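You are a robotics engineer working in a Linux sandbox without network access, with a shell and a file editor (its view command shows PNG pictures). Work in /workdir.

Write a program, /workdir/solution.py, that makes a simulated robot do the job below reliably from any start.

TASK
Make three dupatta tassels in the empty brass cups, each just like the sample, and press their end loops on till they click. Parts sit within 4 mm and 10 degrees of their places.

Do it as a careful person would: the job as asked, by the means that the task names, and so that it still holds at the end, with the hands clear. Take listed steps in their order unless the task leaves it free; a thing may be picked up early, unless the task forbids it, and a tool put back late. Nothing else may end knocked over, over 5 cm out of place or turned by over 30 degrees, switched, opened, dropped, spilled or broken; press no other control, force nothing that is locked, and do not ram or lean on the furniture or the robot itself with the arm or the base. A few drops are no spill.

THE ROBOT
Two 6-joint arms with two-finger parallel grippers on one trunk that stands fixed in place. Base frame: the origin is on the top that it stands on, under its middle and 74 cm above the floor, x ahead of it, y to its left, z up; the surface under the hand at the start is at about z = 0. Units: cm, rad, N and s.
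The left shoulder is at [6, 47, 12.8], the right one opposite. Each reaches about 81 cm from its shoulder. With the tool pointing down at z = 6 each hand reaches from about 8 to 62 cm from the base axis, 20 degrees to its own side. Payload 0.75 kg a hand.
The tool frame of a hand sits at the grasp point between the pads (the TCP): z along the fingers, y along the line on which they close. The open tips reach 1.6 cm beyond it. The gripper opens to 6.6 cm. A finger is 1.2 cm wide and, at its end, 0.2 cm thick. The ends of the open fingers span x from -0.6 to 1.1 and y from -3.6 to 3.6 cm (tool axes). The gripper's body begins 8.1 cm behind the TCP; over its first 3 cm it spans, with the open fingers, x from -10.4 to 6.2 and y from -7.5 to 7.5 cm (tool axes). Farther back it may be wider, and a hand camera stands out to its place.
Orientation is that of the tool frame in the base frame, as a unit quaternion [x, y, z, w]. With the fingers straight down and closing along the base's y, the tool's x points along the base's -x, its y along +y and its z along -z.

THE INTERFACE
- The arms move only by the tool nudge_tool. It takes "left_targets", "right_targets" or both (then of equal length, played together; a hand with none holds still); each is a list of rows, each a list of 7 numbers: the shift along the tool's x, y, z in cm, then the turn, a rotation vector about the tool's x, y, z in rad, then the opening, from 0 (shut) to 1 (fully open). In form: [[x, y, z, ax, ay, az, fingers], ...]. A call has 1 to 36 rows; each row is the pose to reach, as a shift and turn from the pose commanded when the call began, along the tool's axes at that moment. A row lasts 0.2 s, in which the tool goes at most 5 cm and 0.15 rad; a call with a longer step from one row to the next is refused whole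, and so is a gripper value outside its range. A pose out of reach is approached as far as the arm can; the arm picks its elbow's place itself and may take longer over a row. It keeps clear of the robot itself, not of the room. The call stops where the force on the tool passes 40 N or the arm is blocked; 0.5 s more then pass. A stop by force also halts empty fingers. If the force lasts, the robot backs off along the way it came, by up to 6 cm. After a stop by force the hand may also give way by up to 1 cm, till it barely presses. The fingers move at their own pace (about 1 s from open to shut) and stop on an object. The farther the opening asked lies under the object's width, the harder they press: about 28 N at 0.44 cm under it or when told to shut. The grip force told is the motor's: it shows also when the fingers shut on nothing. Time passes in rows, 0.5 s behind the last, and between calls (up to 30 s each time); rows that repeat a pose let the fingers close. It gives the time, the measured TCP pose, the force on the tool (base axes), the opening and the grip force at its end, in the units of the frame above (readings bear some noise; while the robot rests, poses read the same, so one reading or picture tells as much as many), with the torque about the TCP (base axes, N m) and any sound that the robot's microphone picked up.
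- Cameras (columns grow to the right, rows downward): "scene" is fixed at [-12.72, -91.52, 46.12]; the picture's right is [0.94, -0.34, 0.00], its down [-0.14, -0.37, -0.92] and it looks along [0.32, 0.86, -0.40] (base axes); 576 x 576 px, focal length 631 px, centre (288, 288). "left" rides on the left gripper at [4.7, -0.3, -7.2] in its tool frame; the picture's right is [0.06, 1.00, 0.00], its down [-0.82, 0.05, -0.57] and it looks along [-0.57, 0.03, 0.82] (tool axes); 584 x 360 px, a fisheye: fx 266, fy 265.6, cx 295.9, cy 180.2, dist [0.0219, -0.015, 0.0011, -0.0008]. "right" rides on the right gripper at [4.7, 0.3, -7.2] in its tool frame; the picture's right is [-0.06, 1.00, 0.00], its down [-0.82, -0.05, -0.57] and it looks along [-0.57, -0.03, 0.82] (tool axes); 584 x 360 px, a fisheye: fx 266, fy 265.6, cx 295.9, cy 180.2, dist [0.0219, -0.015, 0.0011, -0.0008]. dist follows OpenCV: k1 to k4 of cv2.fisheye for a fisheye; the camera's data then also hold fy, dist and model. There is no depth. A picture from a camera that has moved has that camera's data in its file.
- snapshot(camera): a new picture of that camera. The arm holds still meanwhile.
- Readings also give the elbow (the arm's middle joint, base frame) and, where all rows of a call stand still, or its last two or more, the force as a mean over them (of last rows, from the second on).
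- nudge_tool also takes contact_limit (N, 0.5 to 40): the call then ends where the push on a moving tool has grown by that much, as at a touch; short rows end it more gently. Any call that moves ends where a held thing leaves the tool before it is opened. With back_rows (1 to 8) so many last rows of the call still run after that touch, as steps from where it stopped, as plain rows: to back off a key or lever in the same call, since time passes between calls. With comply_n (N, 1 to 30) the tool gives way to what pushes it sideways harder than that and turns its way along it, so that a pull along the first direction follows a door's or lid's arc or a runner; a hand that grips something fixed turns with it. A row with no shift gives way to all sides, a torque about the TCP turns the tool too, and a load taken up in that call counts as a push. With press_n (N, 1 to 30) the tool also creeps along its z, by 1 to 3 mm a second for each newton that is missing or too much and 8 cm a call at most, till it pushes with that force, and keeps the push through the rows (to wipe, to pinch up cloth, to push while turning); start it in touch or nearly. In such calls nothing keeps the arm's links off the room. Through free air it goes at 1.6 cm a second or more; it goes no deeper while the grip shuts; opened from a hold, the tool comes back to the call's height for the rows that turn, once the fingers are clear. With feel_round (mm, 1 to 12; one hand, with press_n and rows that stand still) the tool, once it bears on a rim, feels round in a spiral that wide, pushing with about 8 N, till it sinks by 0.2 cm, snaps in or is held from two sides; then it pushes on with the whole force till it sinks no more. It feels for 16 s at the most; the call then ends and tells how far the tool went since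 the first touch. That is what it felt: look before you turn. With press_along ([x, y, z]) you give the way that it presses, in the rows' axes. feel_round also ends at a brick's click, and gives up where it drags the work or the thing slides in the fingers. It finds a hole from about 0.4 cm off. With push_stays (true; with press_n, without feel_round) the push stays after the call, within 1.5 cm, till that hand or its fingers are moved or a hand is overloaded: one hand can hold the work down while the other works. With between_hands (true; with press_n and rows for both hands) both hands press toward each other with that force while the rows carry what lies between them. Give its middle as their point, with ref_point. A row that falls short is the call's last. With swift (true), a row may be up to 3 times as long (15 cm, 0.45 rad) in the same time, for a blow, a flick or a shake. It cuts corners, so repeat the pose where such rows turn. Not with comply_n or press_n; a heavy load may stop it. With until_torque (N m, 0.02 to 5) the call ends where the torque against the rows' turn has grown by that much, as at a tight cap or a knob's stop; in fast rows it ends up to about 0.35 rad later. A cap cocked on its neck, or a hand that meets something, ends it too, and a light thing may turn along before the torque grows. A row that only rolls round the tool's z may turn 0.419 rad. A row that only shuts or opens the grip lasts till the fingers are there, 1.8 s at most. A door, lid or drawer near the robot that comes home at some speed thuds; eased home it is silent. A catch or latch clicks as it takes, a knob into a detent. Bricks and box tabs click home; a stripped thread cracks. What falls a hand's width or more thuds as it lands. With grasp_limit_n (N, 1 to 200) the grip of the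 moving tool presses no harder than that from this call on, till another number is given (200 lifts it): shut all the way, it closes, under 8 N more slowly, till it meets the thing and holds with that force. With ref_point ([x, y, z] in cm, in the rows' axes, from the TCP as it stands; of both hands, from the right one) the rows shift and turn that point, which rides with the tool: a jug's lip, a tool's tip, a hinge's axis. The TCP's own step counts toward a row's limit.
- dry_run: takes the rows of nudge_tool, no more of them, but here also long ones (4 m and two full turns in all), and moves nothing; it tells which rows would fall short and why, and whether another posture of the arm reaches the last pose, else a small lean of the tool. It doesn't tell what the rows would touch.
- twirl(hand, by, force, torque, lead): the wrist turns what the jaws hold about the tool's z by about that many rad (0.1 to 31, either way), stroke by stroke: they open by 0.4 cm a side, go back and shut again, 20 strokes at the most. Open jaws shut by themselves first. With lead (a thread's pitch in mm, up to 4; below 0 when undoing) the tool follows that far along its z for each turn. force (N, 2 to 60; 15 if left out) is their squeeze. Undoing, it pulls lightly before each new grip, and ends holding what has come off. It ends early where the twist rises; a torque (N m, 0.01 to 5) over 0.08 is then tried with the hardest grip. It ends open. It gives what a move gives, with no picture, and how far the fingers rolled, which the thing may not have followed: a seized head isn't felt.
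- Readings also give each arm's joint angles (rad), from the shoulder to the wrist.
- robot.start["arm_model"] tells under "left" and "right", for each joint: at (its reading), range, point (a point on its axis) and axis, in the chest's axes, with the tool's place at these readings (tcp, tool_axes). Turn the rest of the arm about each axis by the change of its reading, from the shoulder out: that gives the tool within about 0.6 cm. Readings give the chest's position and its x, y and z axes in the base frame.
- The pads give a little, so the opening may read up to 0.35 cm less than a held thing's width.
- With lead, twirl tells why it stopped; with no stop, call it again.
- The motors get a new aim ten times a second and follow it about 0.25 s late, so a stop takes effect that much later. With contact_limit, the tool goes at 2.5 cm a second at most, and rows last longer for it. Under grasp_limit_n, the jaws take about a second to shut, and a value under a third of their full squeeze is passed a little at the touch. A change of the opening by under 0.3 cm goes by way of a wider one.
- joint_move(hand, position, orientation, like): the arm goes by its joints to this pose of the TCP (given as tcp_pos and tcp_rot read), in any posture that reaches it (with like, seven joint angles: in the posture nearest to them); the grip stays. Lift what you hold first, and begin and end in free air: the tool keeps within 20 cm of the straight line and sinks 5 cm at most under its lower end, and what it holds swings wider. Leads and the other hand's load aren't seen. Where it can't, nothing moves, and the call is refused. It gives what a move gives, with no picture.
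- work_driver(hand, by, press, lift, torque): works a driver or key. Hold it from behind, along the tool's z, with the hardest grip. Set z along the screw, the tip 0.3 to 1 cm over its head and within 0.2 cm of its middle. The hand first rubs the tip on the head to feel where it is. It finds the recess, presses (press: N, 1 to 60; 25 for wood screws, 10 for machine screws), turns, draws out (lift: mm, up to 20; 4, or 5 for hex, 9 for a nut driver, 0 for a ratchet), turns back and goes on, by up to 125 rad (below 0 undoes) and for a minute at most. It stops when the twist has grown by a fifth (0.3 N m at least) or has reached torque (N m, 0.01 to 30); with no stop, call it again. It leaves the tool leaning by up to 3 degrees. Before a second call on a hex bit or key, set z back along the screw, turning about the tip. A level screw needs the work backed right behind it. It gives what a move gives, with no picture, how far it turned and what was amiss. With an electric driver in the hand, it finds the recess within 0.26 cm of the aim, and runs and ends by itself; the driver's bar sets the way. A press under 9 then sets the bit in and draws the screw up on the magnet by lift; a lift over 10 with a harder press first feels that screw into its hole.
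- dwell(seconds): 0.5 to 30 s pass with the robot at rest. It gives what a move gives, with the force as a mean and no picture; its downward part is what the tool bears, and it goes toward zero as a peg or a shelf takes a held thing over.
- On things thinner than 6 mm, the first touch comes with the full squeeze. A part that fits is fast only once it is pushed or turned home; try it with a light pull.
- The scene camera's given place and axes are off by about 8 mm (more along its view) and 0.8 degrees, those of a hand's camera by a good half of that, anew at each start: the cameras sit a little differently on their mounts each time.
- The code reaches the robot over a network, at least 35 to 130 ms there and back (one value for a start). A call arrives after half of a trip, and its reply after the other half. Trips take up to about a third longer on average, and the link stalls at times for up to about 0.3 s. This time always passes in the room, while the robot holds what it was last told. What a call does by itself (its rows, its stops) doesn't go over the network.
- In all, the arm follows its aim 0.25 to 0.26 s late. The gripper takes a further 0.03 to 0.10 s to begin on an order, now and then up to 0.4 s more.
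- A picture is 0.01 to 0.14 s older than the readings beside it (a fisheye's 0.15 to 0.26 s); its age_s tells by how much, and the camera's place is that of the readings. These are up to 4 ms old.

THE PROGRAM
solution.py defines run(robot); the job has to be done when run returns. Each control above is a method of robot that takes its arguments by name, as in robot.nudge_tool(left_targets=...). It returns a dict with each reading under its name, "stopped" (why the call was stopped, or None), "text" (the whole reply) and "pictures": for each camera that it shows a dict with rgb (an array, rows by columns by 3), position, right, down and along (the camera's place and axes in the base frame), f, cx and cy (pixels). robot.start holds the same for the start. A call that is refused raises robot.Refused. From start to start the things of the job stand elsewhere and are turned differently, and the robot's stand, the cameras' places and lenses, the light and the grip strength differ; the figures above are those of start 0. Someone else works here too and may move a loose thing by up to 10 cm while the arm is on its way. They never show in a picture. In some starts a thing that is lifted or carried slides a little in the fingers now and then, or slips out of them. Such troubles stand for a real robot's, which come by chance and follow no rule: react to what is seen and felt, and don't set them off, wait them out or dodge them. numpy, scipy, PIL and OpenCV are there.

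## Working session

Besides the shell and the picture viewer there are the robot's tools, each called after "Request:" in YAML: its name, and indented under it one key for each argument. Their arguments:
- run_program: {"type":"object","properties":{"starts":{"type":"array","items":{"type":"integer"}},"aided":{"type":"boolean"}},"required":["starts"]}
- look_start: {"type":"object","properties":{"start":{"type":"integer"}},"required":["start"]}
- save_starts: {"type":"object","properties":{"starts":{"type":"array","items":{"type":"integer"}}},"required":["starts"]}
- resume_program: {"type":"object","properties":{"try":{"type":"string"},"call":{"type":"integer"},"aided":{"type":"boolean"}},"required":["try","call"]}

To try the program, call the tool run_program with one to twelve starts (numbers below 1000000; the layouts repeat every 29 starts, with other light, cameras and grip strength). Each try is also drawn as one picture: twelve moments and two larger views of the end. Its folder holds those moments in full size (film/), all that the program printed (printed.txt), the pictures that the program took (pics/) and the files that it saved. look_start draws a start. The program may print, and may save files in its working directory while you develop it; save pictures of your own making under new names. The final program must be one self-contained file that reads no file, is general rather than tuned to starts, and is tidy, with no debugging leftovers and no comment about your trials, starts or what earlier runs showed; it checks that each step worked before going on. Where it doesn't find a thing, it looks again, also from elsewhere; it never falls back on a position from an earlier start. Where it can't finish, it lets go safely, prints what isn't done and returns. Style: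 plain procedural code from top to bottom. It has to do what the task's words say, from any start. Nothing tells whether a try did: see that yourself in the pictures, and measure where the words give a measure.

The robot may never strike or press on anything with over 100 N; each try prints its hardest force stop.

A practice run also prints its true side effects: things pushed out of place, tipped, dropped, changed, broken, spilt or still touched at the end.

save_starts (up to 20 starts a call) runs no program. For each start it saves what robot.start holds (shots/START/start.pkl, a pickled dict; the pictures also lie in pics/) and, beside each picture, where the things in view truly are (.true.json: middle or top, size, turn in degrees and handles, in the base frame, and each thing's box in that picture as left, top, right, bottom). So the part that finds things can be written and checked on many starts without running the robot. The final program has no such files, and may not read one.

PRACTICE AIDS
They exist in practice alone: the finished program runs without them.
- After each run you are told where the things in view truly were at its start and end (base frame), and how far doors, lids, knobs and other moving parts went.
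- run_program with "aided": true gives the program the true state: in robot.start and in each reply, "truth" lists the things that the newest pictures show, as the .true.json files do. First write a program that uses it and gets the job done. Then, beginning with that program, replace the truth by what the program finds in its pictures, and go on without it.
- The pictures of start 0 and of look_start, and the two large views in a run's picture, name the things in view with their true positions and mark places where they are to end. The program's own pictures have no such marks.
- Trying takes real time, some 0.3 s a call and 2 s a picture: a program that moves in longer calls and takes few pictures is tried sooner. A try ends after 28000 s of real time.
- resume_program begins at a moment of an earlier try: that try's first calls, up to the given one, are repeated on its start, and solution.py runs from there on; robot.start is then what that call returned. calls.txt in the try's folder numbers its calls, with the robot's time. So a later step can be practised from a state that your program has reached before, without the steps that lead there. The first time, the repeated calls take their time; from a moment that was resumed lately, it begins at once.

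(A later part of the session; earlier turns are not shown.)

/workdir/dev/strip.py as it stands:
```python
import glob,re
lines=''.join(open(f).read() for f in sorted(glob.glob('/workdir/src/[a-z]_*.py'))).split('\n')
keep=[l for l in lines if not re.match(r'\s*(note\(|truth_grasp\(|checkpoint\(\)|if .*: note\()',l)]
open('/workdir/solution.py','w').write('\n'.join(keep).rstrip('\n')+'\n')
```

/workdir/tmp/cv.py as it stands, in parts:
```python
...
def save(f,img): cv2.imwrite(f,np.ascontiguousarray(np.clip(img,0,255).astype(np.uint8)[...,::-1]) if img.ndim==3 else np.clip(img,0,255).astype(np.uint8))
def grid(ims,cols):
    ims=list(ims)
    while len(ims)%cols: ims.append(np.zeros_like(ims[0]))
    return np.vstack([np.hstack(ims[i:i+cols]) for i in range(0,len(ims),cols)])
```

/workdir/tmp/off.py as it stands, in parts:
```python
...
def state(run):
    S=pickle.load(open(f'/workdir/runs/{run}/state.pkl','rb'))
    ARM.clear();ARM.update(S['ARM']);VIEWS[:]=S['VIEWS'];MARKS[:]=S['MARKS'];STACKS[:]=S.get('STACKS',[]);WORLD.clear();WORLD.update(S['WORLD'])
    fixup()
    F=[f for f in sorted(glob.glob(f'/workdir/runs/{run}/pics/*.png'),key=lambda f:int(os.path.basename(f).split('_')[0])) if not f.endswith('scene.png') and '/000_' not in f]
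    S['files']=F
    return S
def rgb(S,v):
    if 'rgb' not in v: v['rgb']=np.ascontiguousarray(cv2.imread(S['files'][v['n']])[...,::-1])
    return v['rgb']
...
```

View /workdir/runs/023_start56/film.png

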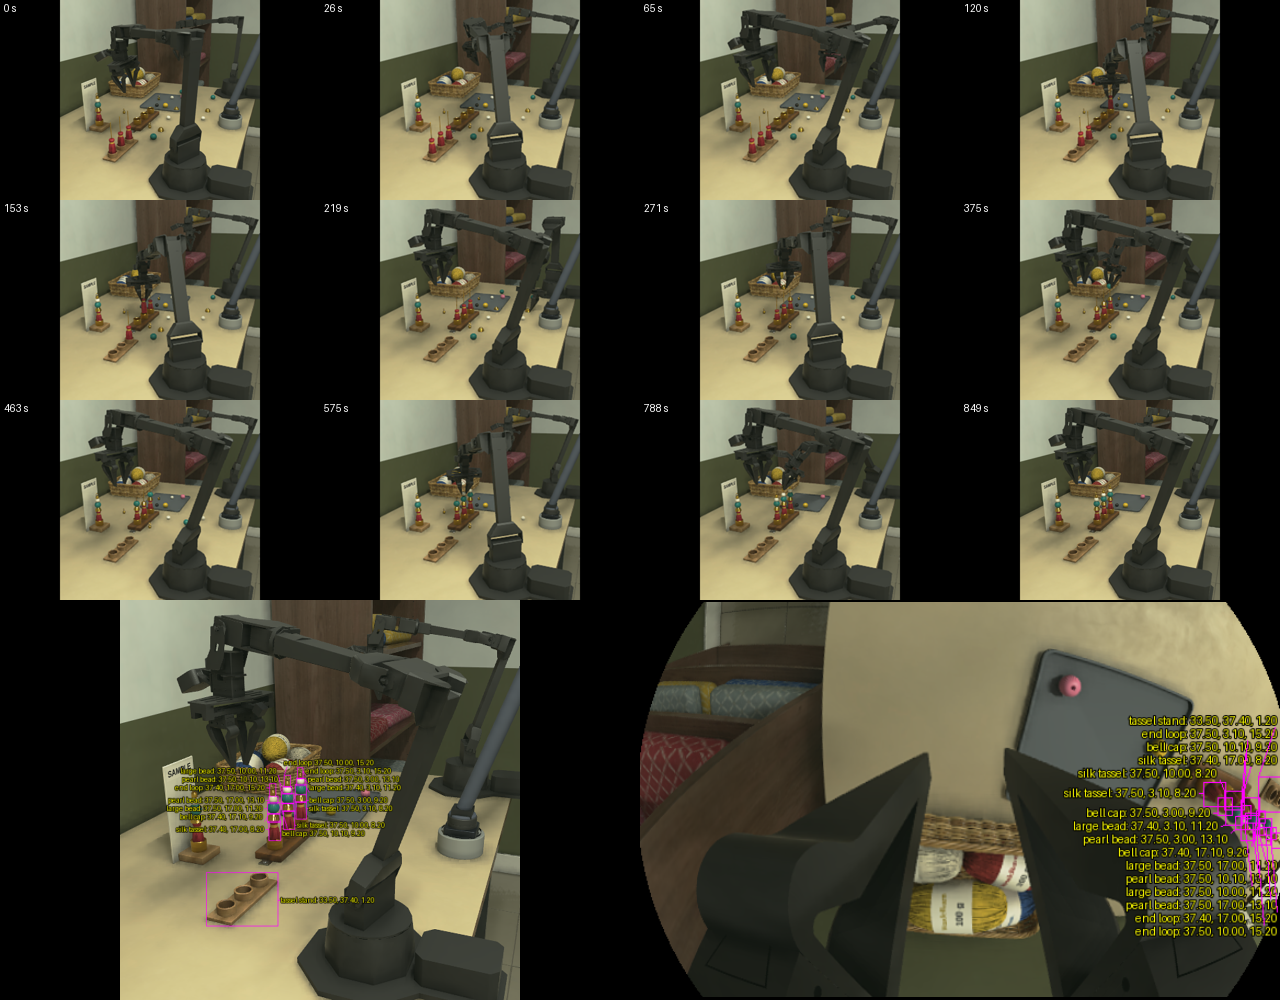

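```bash
cd /workdir/tmp; grep -vE '^   (sink|centre|sight)|^travel' ../runs/023_start111/out.txt | awk '/MOVE pearl/{n++} n>=3' | head -75 | cut -c1-150
```

```text
MOVE pearl [ 34.04 -50.59   0.01] to [27.7   1.84  1.8 ] right 18 rooms 1.4 3.8 headings [67.71 66.04] 648.3 call 477 pic 124
  located [ 0.04 -0.04 -0.01] | T-e [ 0.02  0.33 -0.  ] tilt 0
  located [-0.03  0.04  0.  ] | T-e [ 0.05  0.29 -0.  ] tilt 0
  located [ 0.02  0.03 -0.  ] | T-e [0.03 0.26 0.  ] tilt 0
  gripped 1.77 off [ 0.07 -0.01 -0.1 ] moved [-0.02  0.02 -0.02]
  grasp | T-e [0.03 0.25 0.02] tilt 0
  load [-0.    0.01 -0.  ] turned 2 match 0.89 width 1.77 | T-e [0.09 0.29 0.02] tilt 0
  load [ 0.09 -0.03  0.34] turned 0 match 1.0 width 1.8 | T-e [-0.26  0.21  0.02] tilt 49
  located [-0.05 -0.07  0.  ] | T-e [-0.26  0.23  0.05] tilt 0
  tip [ 0.02 -0.04 12.9 ] guess [-0.05 -0.07  8.2 ] 1.0 | T-tip [-0.32  0.2 ] tilt 0
  hover [-0.05 -0.03 -0.04] | T-e [-0.26  0.13 -0.01] tilt 49
  entered [-0.03  0.04  0.05] | T-e [-0.27  0.16  0.05] tilt 49
MISSED pearl [-0.03  0.04  0.05] | T-e [-0.27  0.16  0.05] tilt 49 call 500 pic 130
  located [-0.12 -0.22  0.  ] | T-e [-0.14  0.44 -0.4 ] tilt 0
  load [-0.  0. -0.] turned 0 match 1.0 width 1.8 | T-e [-0.19  0.14  0.01] tilt 49
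  load [0. 0. 0.] turned 0 match 1.0 width 1.8 | T-e [-0.19  0.23  0.07] tilt 49
  located [-0.07 -0.08  0.  ] | T-e [-0.23  0.23  0.05] tilt 0
  tip [ 0.   -0.03 12.9 ] guess [-0.07 -0.08  8.2 ] 1.0 | T-tip [-0.31  0.19] tilt 0
  hover [ 0.    0.03 -0.01] | T-e [-0.2   0.17  0.06] tilt 49
  entered [0.01 0.02 0.03] | T-e [-0.21  0.18  0.07] tilt 47
MISSED pearl [0.01 0.02 0.03] | T-e [-0.21  0.18  0.07] tilt 47 call 516 pic 134
  located [-0.09 -0.22  0.  ] | T-e [-0.14  0.46 -0.4 ] tilt 0
  load [-0.03 -0.   -0.01] turned 0 match 1.0 width 1.76 | T-e [-0.2   0.13  0.01] tilt 46
  load [-0.  0. -0.] turned 0 match 0.98 width 1.76 | T-e [-0.28  0.17  0.02] tilt 46
  located [-0.04 -0.09  0.  ] | T-e [-0.26  0.25  0.05] tilt 0
  tip [ 0.02 -0.08 12.9 ] guess [-0.04 -0.09  8.2 ] 1.0 | T-tip [-0.32  0.23] tilt 0
  hover [-0.05 -0.03 -0.05] | T-e [-0.17  0.14  0.  ] tilt 46
  entered [-0.03 -0.1  -0.17] | T-e [-0.29  0.12  0.17] tilt 40
MISSED pearl [-0.11 -0.28 -0.17] | T-e [-0.29  0.12  0.17] tilt 40 call 533 pic 138
  located [-0.15 -0.22  0.  ] | T-e [-0.12  0.47 -0.4 ] tilt 0
  load [-0.05  0.01 -0.04] turned 0 match 1.0 width 1.78 | T-e [-0.27  0.14  0.09] tilt 40
  load [ 0. -0.  0.] turned 0 match 0.98 width 1.78 | T-e [-0.3   0.14  0.07] tilt 40
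  located [-0.08 -0.07  0.  ] | T-e [-0.22  0.23  0.05] tilt 0
  tip [-0.03 -0.05 12.9 ] guess [-0.08 -0.07  8.2 ] 1.0 | T-tip [-0.27  0.21] tilt 0
  hover [ 0.03 -0.03 -0.02] | T-e [-0.27  0.16  0.07] tilt 40
  entered [0.08 0.15 0.01] | T-e [-0.22  0.08  0.09] tilt 40
MISSED pearl [0.16 0.34 0.01] | T-e [-0.22  0.08  0.09] tilt 40 call 548 pic 142
  located [-0.12 -0.22  0.  ] | T-e [-0.1   0.45 -0.4 ] tilt 0
  load [-0. -0. -0.] turned 0 match 0.98 width 1.77 | T-e [-0.23  0.08  0.04] tilt 40
  load [ 0. -0.  0.] turned 0 match 0.96 width 1.77 | T-e [-0.27  0.17  0.14] tilt 40
  located [-0.08 -0.04  0.  ] | T-e [-0.22  0.19  0.05] tilt 0
  tip [-0.02  0.01 12.9 ] guess [-0.08 -0.04  8.2 ] 1.0 | T-tip [-0.29  0.15] tilt 0
  hover [-0.04 -0.03  0.1 ] | T-e [-0.28  0.15  0.05] tilt 40
  entered [-0.03  0.05 -0.14] | T-e [-0.3   0.08  0.04] tilt 40
MISSED pearl [-0.19 -0.32 -0.14] | T-e [-0.3   0.08  0.04] tilt 40 call 564 pic 146
  located [-0.1  -0.28  0.  ] | T-e [-0.12  0.47 -0.4 ] tilt 0
  load [0. 0. 0.] turned 0 match 1.0 width 1.77 | T-e [-0.27  0.07  0.12] tilt 40
  load [-0. -0. -0.] turned 0 match 0.96 width 1.77 | T-e [-0.24  0.18  0.03] tilt 40
  located [-0.05 -0.09  0.  ] | T-e [-0.25  0.24  0.05] tilt 0
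  tip [ 0.01 -0.04 12.9 ] guess [-0.05 -0.09  8.2 ] 1.0 | T-tip [-0.31  0.19] tilt 0
  hover [0.03 0.01 0.08] | T-e [-0.29  0.13  0.07] tilt 40
  entered [0.03 0.05 0.02] | T-e [-0.29  0.08  0.08] tilt 40
MISSED pearl [0.19 0.42 0.02] | T-e [-0.29  0.08  0.08] tilt 40 call 578 pic 150
  located [-0.1  -0.17  0.  ] | T-e [-0.14  0.41 -0.4 ] tilt 0
  load [-0. -0. -0.] turned 0 match 1.0 width 1.77 | T-e [-0.23  0.1   0.07] tilt 40
  load [ 0. -0.  0.] turned 0 match 0.98 width 1.77 | T-e [-0.29  0.1   0.04] tilt 40
  located [-0.08 -0.05  0.  ] | T-e [-0.22  0.21  0.05] tilt 0
  tip [-0.02 -0.02 12.9 ] guess [-0.08 -0.05  8.2 ] 1.0 | T-tip [-0.28  0.18] tilt 0
  hover [-0.09 -0.04 -0.09] | T-e [-0.21  0.14  0.04] tilt 40
  entered [-0.07 -0.04 -0.73] | T-e [-0.22  0.14  0.13] tilt 39
  load [-0.01 -0.   -0.01] turned 0 match 0.89 width 1.77 | T-e [-0.23  0.13  0.13] tilt 39
  located [ 0.02 -0.11  0.  ] | T-e [-0.24  0.22 -0.05] tilt 1
  pin moved [ 0.03 -0.14  0.  ]
  seated [-0.04  0.04  1.29] | T-e [-0.26  0.13  0.51] tilt 38
  located [-0.07  0.74  0.  ] | T-e [-0.73 -1.    1.8 ] tilt 36
RENEW right [-0.    0.07 -0.12 -0.    0.1   0.  ] call 608 pic 155
  located [ 0.06 -0.06  0.  ] | T-e [-0.27  0.12 -0.  ] tilt 0
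MOVE loop [18.07 -0.02  0.  ] to [27.7   1.84  1.8 ] right 18 rooms 1.9 4.3 headings [78.24 51.04] 797.1 call 613 pic 156
  located [-0.09  0.04  0.  ] | T-e [-0.18  0.08 -0.  ] tilt 0
  located [ 0.02 -0.01  0.  ] | T-e [-0.2   0.09 -0.  ] tilt 0
  ring [116.88 -55.78] {'name': 'end loop', 'centre': [17.8, 0.1, 1.3], 'size': [1.4, 1.3, 2.6], 'yaw': -57.0, 'tilt': 0, 'foot_top_z': [0.0, 2.6]}
  located [0.01 0.08 0.  ] | T-e [-0.21  0.01 -0.  ] tilt 0
  gripped 1.17 off [-0.18 -0.04  0.11] moved [-0.01  0.03 -0.01]
  grasp | T-e [-0.18 -0.02  0.01] tilt 0
  load [ 0.03 -0.01  0.02] turned 0 match 1.0 width 1.17 | T-e [-0.21  0.07 -0.01] tilt 0
```

```bash
cd /workdir/tmp; grep -vE '^   (sink|centre|sight)|^travel|located' ../runs/023_start56/out.txt | awk '/MOVE loop/{n++} n>=3' | head -75 | cut -c1-150
```

```text
MOVE loop [31.83 15.11  0.  ] to [37.1   9.54  1.8 ] right 34 rooms 0.9 1.9 headings [34.5  46.19] 716.3 call 515 pic 128
  ring [-102.2  -101.43] {'name': 'end loop', 'centre': [32.2, 15.5, 1.3], 'size': [1.4, 1.3, 2.6], 'yaw': -104.0, 'tilt': 0, 'foot_top_z': [0.0, 2.6]
  gripped 1.18 off [-0.14 -0.12 -0.09] moved [-0.05  0.11  0.05]
  grasp | T-e [ 0.27  0.42 -0.05] tilt 0
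  load [ 0.02 -0.    0.01] turned 8 match 1.0 width 1.18 | T-e [0.28 0.42 0.03] tilt 1
  load [ 0.04 -0.02  0.02] turned 4 match 1.0 width 1.18 | T-e [0.25 0.42 0.04] tilt 0
  tip [-0.1  -0.12 12.9 ] guess [ 0.03 -0.05  8.2 ] 1.0 | T-tip [0.51 0.58] tilt 0
  hover [-0.02 -0.03 -0.  ] | T-e [0.32 0.44 0.05] tilt 0
  entered [-0.09  0.18 -0.04] | T-e [0.3  0.43 0.04] tilt 1
MISSED loop [-0.09  0.18 -0.04] | T-e [0.3  0.43 0.04] tilt 1 call 539 pic 134
  load [-0.01  0.02 -0.  ] turned 0 match 1.0 width 1.18 | T-e [0.31 0.44 0.08] tilt 1
  load [ 0.01 -0.01  0.01] turned 4 match 1.0 width 1.18 | T-e [0.23 0.48 0.04] tilt 0
  tip [-0.1  -0.11 12.9 ] guess [ 0.06 -0.04  8.2 ] 1.0 | T-tip [0.51 0.57] tilt 0
  hover [-0.04  0.02  0.14] | T-e [0.24 0.48 0.01] tilt 0
  entered [ 0.06 -0.08 -0.37] | T-e [0.25 0.49 0.07] tilt 0
  load [-0.03 -0.06  0.28] turned 24 match 0.85 width 1.18 | T-e [-0.11  0.22  0.34] tilt 0
TURNED loop 24 | T-e [-0.11  0.22  0.34] tilt 0 call 554 pic 138
MISSED loop [ 0.06 -0.08 -0.37] | T-e [0.25 0.49 0.07] tilt 0 call 554 pic 138
  load [-0.01  0.01 -0.  ] turned 4 match 1.0 width 1.18 | T-e [0.31 0.44 0.09] tilt 1
  load [ 0.01 -0.01  0.  ] turned 4 match 1.0 width 1.18 | T-e [0.26 0.49 0.02] tilt 1
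  tip [-0.19 -0.18 12.9 ] guess [ 0.03 -0.03  8.2 ] 1.0 | T-tip [0.59 0.64] tilt 0
  hover [ 0.04 -0.03  0.01] | T-e [0.29 0.47 0.04] tilt 0
  entered [ 0.04  0.04 -0.09] | T-e [0.31 0.51 0.09] tilt 1
MISSED loop [-0.1  -0.11 -0.09] | T-e [0.31 0.51 0.09] tilt 1 call 570 pic 142
  load [-0.01  0.01 -0.01] turned 4 match 0.95 width 1.18 | T-e [0.26 0.47 0.01] tilt 0
  load [ 0.01 -0.01  0.  ] turned 4 match 1.0 width 1.18 | T-e [0.33 0.48 0.08] tilt 0
  tip [-0.1  -0.12 12.9 ] guess [ 0.02 -0.06  8.2 ] 1.0 | T-tip [0.5  0.58] tilt 0
  hover [ 0.01 -0.03 -0.05] | T-e [0.25 0.51 0.1 ] tilt 0
  entered [-0.04 -0.01  0.37] | T-e [0.3  0.49 0.03] tilt 0
MISSED loop [0.1  0.13 0.37] | T-e [0.3  0.49 0.03] tilt 0 call 586 pic 146
  load [-0.    0.01 -0.  ] turned 4 match 1.0 width 1.18 | T-e [0.27 0.48 0.04] tilt 0
  load [ 0. -0.  0.] turned 4 match 1.0 width 1.18 | T-e [0.24 0.49 0.05] tilt 0
  tip [-0.13 -0.09 12.9 ] guess [ 0.02 -0.02  8.2 ] 1.0 | T-tip [0.53 0.55] tilt 0
  hover [-0.01  0.01  0.09] | T-e [0.29 0.47 0.06] tilt 0
  entered [-0.07  0.03 -0.09] | T-e [ 0.24  0.45 -0.01] tilt 1
MISSED loop [-0.35 -0.25 -0.09] | T-e [ 0.24  0.45 -0.01] tilt 1 call 601 pic 150
  load [-0.04  0.05 -0.01] turned 0 match 1.0 width 1.18 | T-e [0.36 0.42 0.04] tilt 0
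  load [ 0.03 -0.05  0.03] turned 4 match 1.0 width 1.18 | T-e [0.26 0.45 0.06] tilt 0
  tip [-0.15 -0.14 12.9 ] guess [ 0.01 -0.06  8.2 ] 1.0 | T-tip [0.55 0.7 ] tilt 0
  hover [-0.   -0.01 -0.33] | T-e [0.22 0.44 0.08] tilt 0
  entered [-0.04 -0.1  -0.03] | T-e [0.26 0.44 0.03] tilt 0
MISSED loop [ 0.24  0.18 -0.03] | T-e [0.26 0.44 0.03] tilt 0 call 616 pic 154
  load [-0.02  0.01 -0.01] turned 0 match 1.0 width 1.18 | T-e [0.29 0.43 0.  ] tilt 0
  load [ 0.02 -0.01  0.01] turned 4 match 1.0 width 1.18 | T-e [0.23 0.49 0.12] tilt 0
  tip [-0.13 -0.16 12.9 ] guess [ 0.05 -0.05  8.2 ] 1.0 | T-tip [0.53 0.72] tilt 0
  hover [0.02 0.03 0.11] | T-e [0.32 0.45 0.04] tilt 1
  entered [-0.02  0.06 -0.4 ] | T-e [0.27 0.42 0.1 ] tilt 1
  load [-0.02 -0.   -0.01] turned 0 match 0.95 width 1.18 | T-e [0.26 0.42 0.08] tilt 1
  pin moved [-0.23  0.1   0.  ]
SOUND 635 snap
  press 0 [-0.04 -0.11 -0.16] 1.18 snap | T-e [0.28 0.48 0.01] tilt 1
  ring 89.48191291533152 {'name': 'end loop', 'centre': [37.5, 10.0, 15.2], 'size': [1.4, 1.3, 2.6], 'yaw': -91.0, 'tilt': 0, 'foot_top_z': [13.9, 16.
DONE [5, 5, 5]
END t 848.6 calls 639 pics 158 cpu 121
```

```bash
cd /workdir/tmp; rm -f a.png; python3 - <<'E'
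from off import *
ims=[]
S=state('023_start111')
for n in (127,128,129,136,152,153,154,155): ims.append(cv2.resize(rgb(S,S['ALL'][n])[30:210,205:385],None,fx=2,fy=2,interpolation=cv2.INTER_CUBIC))
S=state('023_start56')
for n in (132,133,136,137): ims.append(cv2.resize(rgb(S,S['ALL'][n])[0:180,205:385],None,fx=2,fy=2,interpolation=cv2.INTER_CUBIC))
save('/workdir/tmp/a.png',grid(ims,4))
E
grep -vE '^   (centre)|^travel' ../runs/023_start111/out.txt | sed -n '/MISSED pearl.*call 578/,/REVIEWED/p' | tail -50 | cut -c1-150
```

```text
  entered [-0.07 -0.04 -0.73] | T-e [-0.22  0.14  0.13] tilt 39
  load [-0.01 -0.   -0.01] turned 0 match 0.89 width 1.77 | T-e [-0.23  0.13  0.13] tilt 39
   sight bead (1.0, 1.0, 0.01, array([-0.73,  0.12, -0.67], dtype=float32))
  located [ 0.02 -0.11  0.  ] | T-e [-0.24  0.22 -0.05] tilt 1
  pin moved [ 0.03 -0.14  0.  ]
   sink [-0.02 -0.08  1.25] 0.13
   sink [-0.03 -0.08  1.25] 0.39
   sink [-0.04  0.04  1.24] 0.61
  seated [-0.04  0.04  1.29] | T-e [-0.26  0.13  0.51] tilt 38
   sight pearl (0.65, 1.0, -0.032, array([-0.85,  0.15, -0.46], dtype=float32))
   sight pearl (0.92, 1.0, 0.12, array([-0.06,  0.09,  0.12], dtype=float32))
   sight pearl (0.65, 1.0, 0.065, array([-0.06,  0.1 ,  0.19], dtype=float32))
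  located [-0.07  0.74  0.  ] | T-e [-0.73 -1.    1.8 ] tilt 36
RENEW right [-0.    0.07 -0.12 -0.    0.1   0.  ] call 608 pic 155
   sight loop (1.0, 0.55, -0.019, array([ 0.13, -0.53, -0.54], dtype=float32))
  located [ 0.06 -0.06  0.  ] | T-e [-0.27  0.12 -0.  ] tilt 0
MOVE loop [18.07 -0.02  0.  ] to [27.7   1.84  1.8 ] right 18 rooms 1.9 4.3 headings [78.24 51.04] 797.1 call 613 pic 156
   sight loop (0.96, 0.7, -0.001, array([ 0.14, -0.56, -0.66], dtype=float32))
  located [-0.09  0.04  0.  ] | T-e [-0.18  0.08 -0.  ] tilt 0
   sight loop (0.94, 0.79, 0.001, array([ 0.15, -0.58, -0.75], dtype=float32))
  located [ 0.02 -0.01  0.  ] | T-e [-0.2   0.09 -0.  ] tilt 0
  ring [116.88 -55.78] {'name': 'end loop', 'centre': [17.8, 0.1, 1.3], 'size': [1.4, 1.3, 2.6], 'yaw': -57.0, 'tilt': 0, 'foot_top_z': [0.0, 2.6]}
   sink [-0.04 -0.14  0.06] 0
   sight loop (0.96, 0.65, 0.029, array([ 0.14, -0.57, -1.05], dtype=float32))
  located [0.01 0.08 0.  ] | T-e [-0.21  0.01 -0.  ] tilt 0
  gripped 1.17 off [-0.18 -0.04  0.11] moved [-0.01  0.03 -0.01]
  grasp | T-e [-0.18 -0.02  0.01] tilt 0
  load [ 0.03 -0.01  0.02] turned 0 match 1.0 width 1.17 | T-e [-0.21  0.07 -0.01] tilt 0
  load [ 0.   -0.01  0.  ] turned 0 match 1.0 width 1.17 | T-e [-0.37  0.17  0.  ] tilt 0
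   sight bead (0.8, 1.0, -0.002, array([-0.83,  0.14, -0.25], dtype=float32))
  located [-0.02 -0.06  0.  ] | T-e [-0.19  0.22  0.05] tilt 0
  tip None guess [-0.02 -0.06  8.2 ] 1.0 | T-tip [-0.5   0.26] tilt 36
TROUBLE the pin of a tassel is not to be seen 813.9 call 625 pic 161
Setback: the pin of a tassel is not to be seen
ASIDE loop [18.   -9.    0.65] right up [ 0. -0.  1.] fingers [ 0.09  0.29 -0.95] call 627 pic 161
  load [ 0. -0.  0.] turned 4 match 1.0 width 1.17 | T-e [-0.22  0.11 -0.01] tilt 0
   sink [-0.13 -0.01  0.46] 0.11
   sink [-0.07  0.02  0.13] 0.05
   sink [ 0.02 -0.06  0.03] 0.07
  down [ 0.02 -0.06  0.03] | T-e [-0.22  0.06  0.07] tilt 0
  rest 0.86 3
EXAMINED loop [18.   -9.    0.65] (array([18.  , -9.17,  0.65]), array([0., 0., 1.])) {'name': 'end loop', 'centre': [17.9, -9.0, 1.3], 'size': [1.4, 
   sight loop (0.48, 0.62, -0.015, array([-0.06,  0.09,  0.09], dtype=float32))
   sight loop (0.14, 0.7, 0.015, array([-0.01, -0.  , -0.26], dtype=float32))
   sight loop (0.1, 1.0, -0.008, array([-0.05,  0.08, -0.13], dtype=float32))
   sight loop (0.41, 0.55, -0.001, array([-0.07,  0.08,  0.26], dtype=float32))
   sight loop (0.36, 0.62, 0.003, array([-0.05,  0.06, -0.08], dtype=float32))
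   sight loop (0.27, 0.92, -0.018, array([-0.05,  0.07, -0.12], dtype=float32))
   sight loop (0.28, 0.72, 0.015, array([-0.02,  0.  , -0.29], dtype=float32))
REVIEWED loop False True call 644 pic 166
```

View /workdir/tmp/a.png

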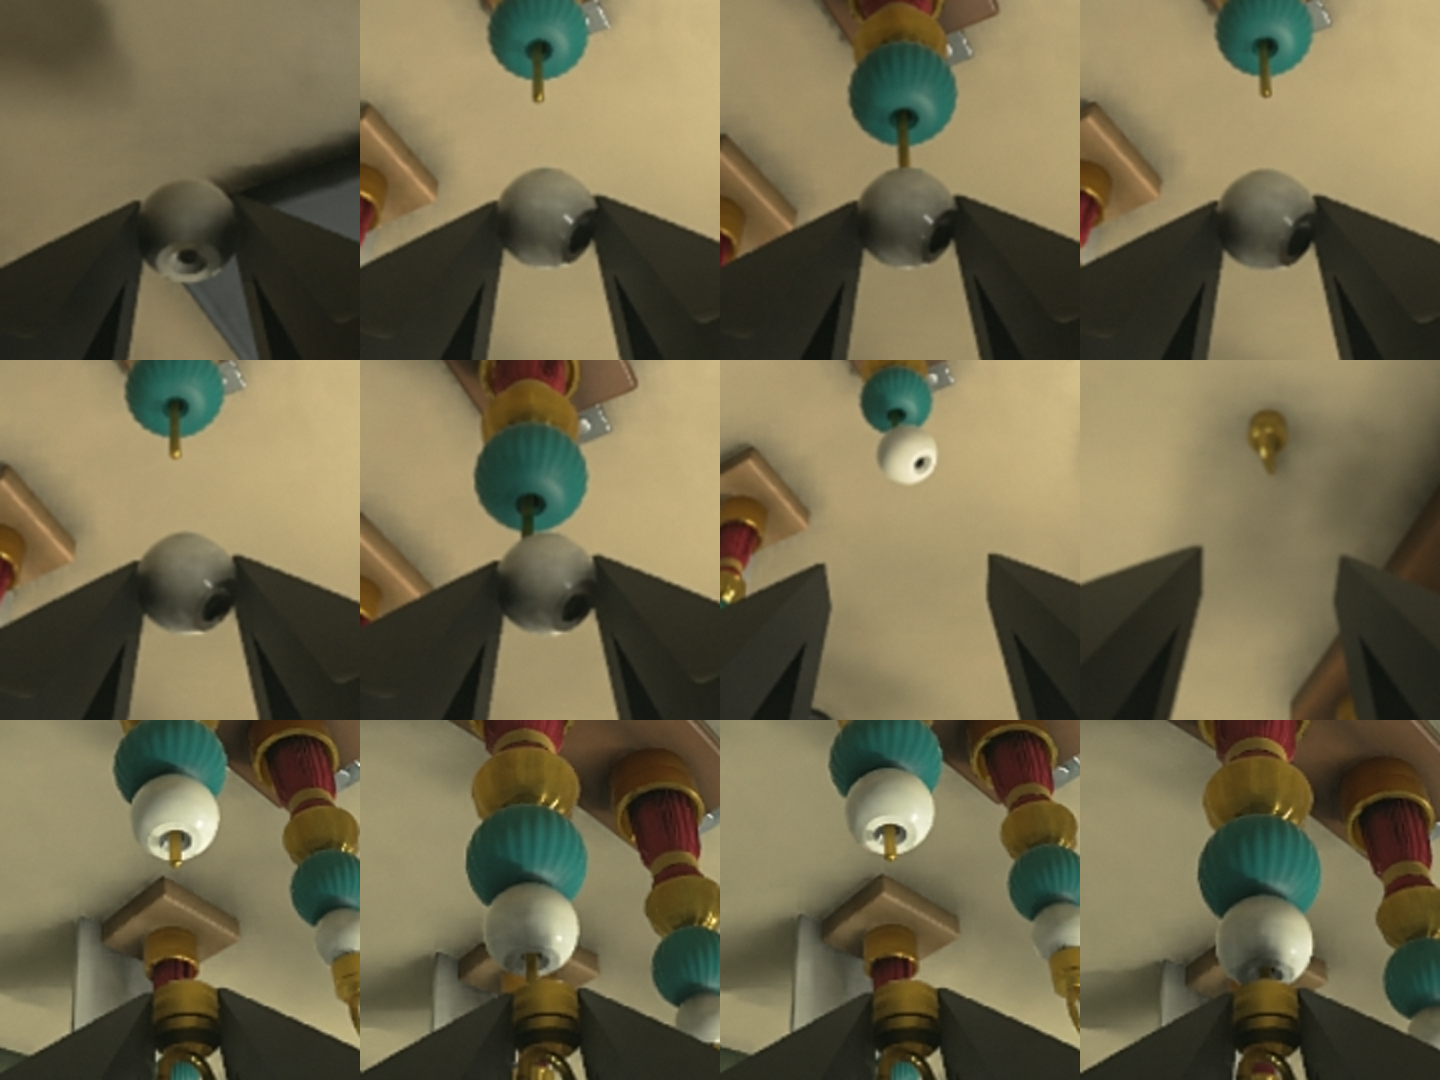

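```bash
cd /workdir; ls; wc -l src/*.py; cat build.sh
```

```text
build.sh
dev
pics
runs
shots
solution.py
src
start0
tmp
   176 src/a_head.py
   236 src/b_arm.py
   496 src/c_vision.py
   236 src/d_map.py
   212 src/e_plan.py
    72 src/f_survey.py
   350 src/g_hands.py
   159 src/h_job.py
   255 src/i_mend.py
    73 src/j_work.py
    15 src/z_run.py
  2280 total
#!/bin/bash
# build.sh [dev main]: with a dev main the program logs; without it is the final file
cd /workdir
if [ -z "$1" ]; then python3 dev/strip.py; else cat src/[a-y]_*.py dev/wrap.py $1 > solution.py; fi
python3 -c "import ast;ast.parse(open('solution.py').read())" && wc -l solution.py
```

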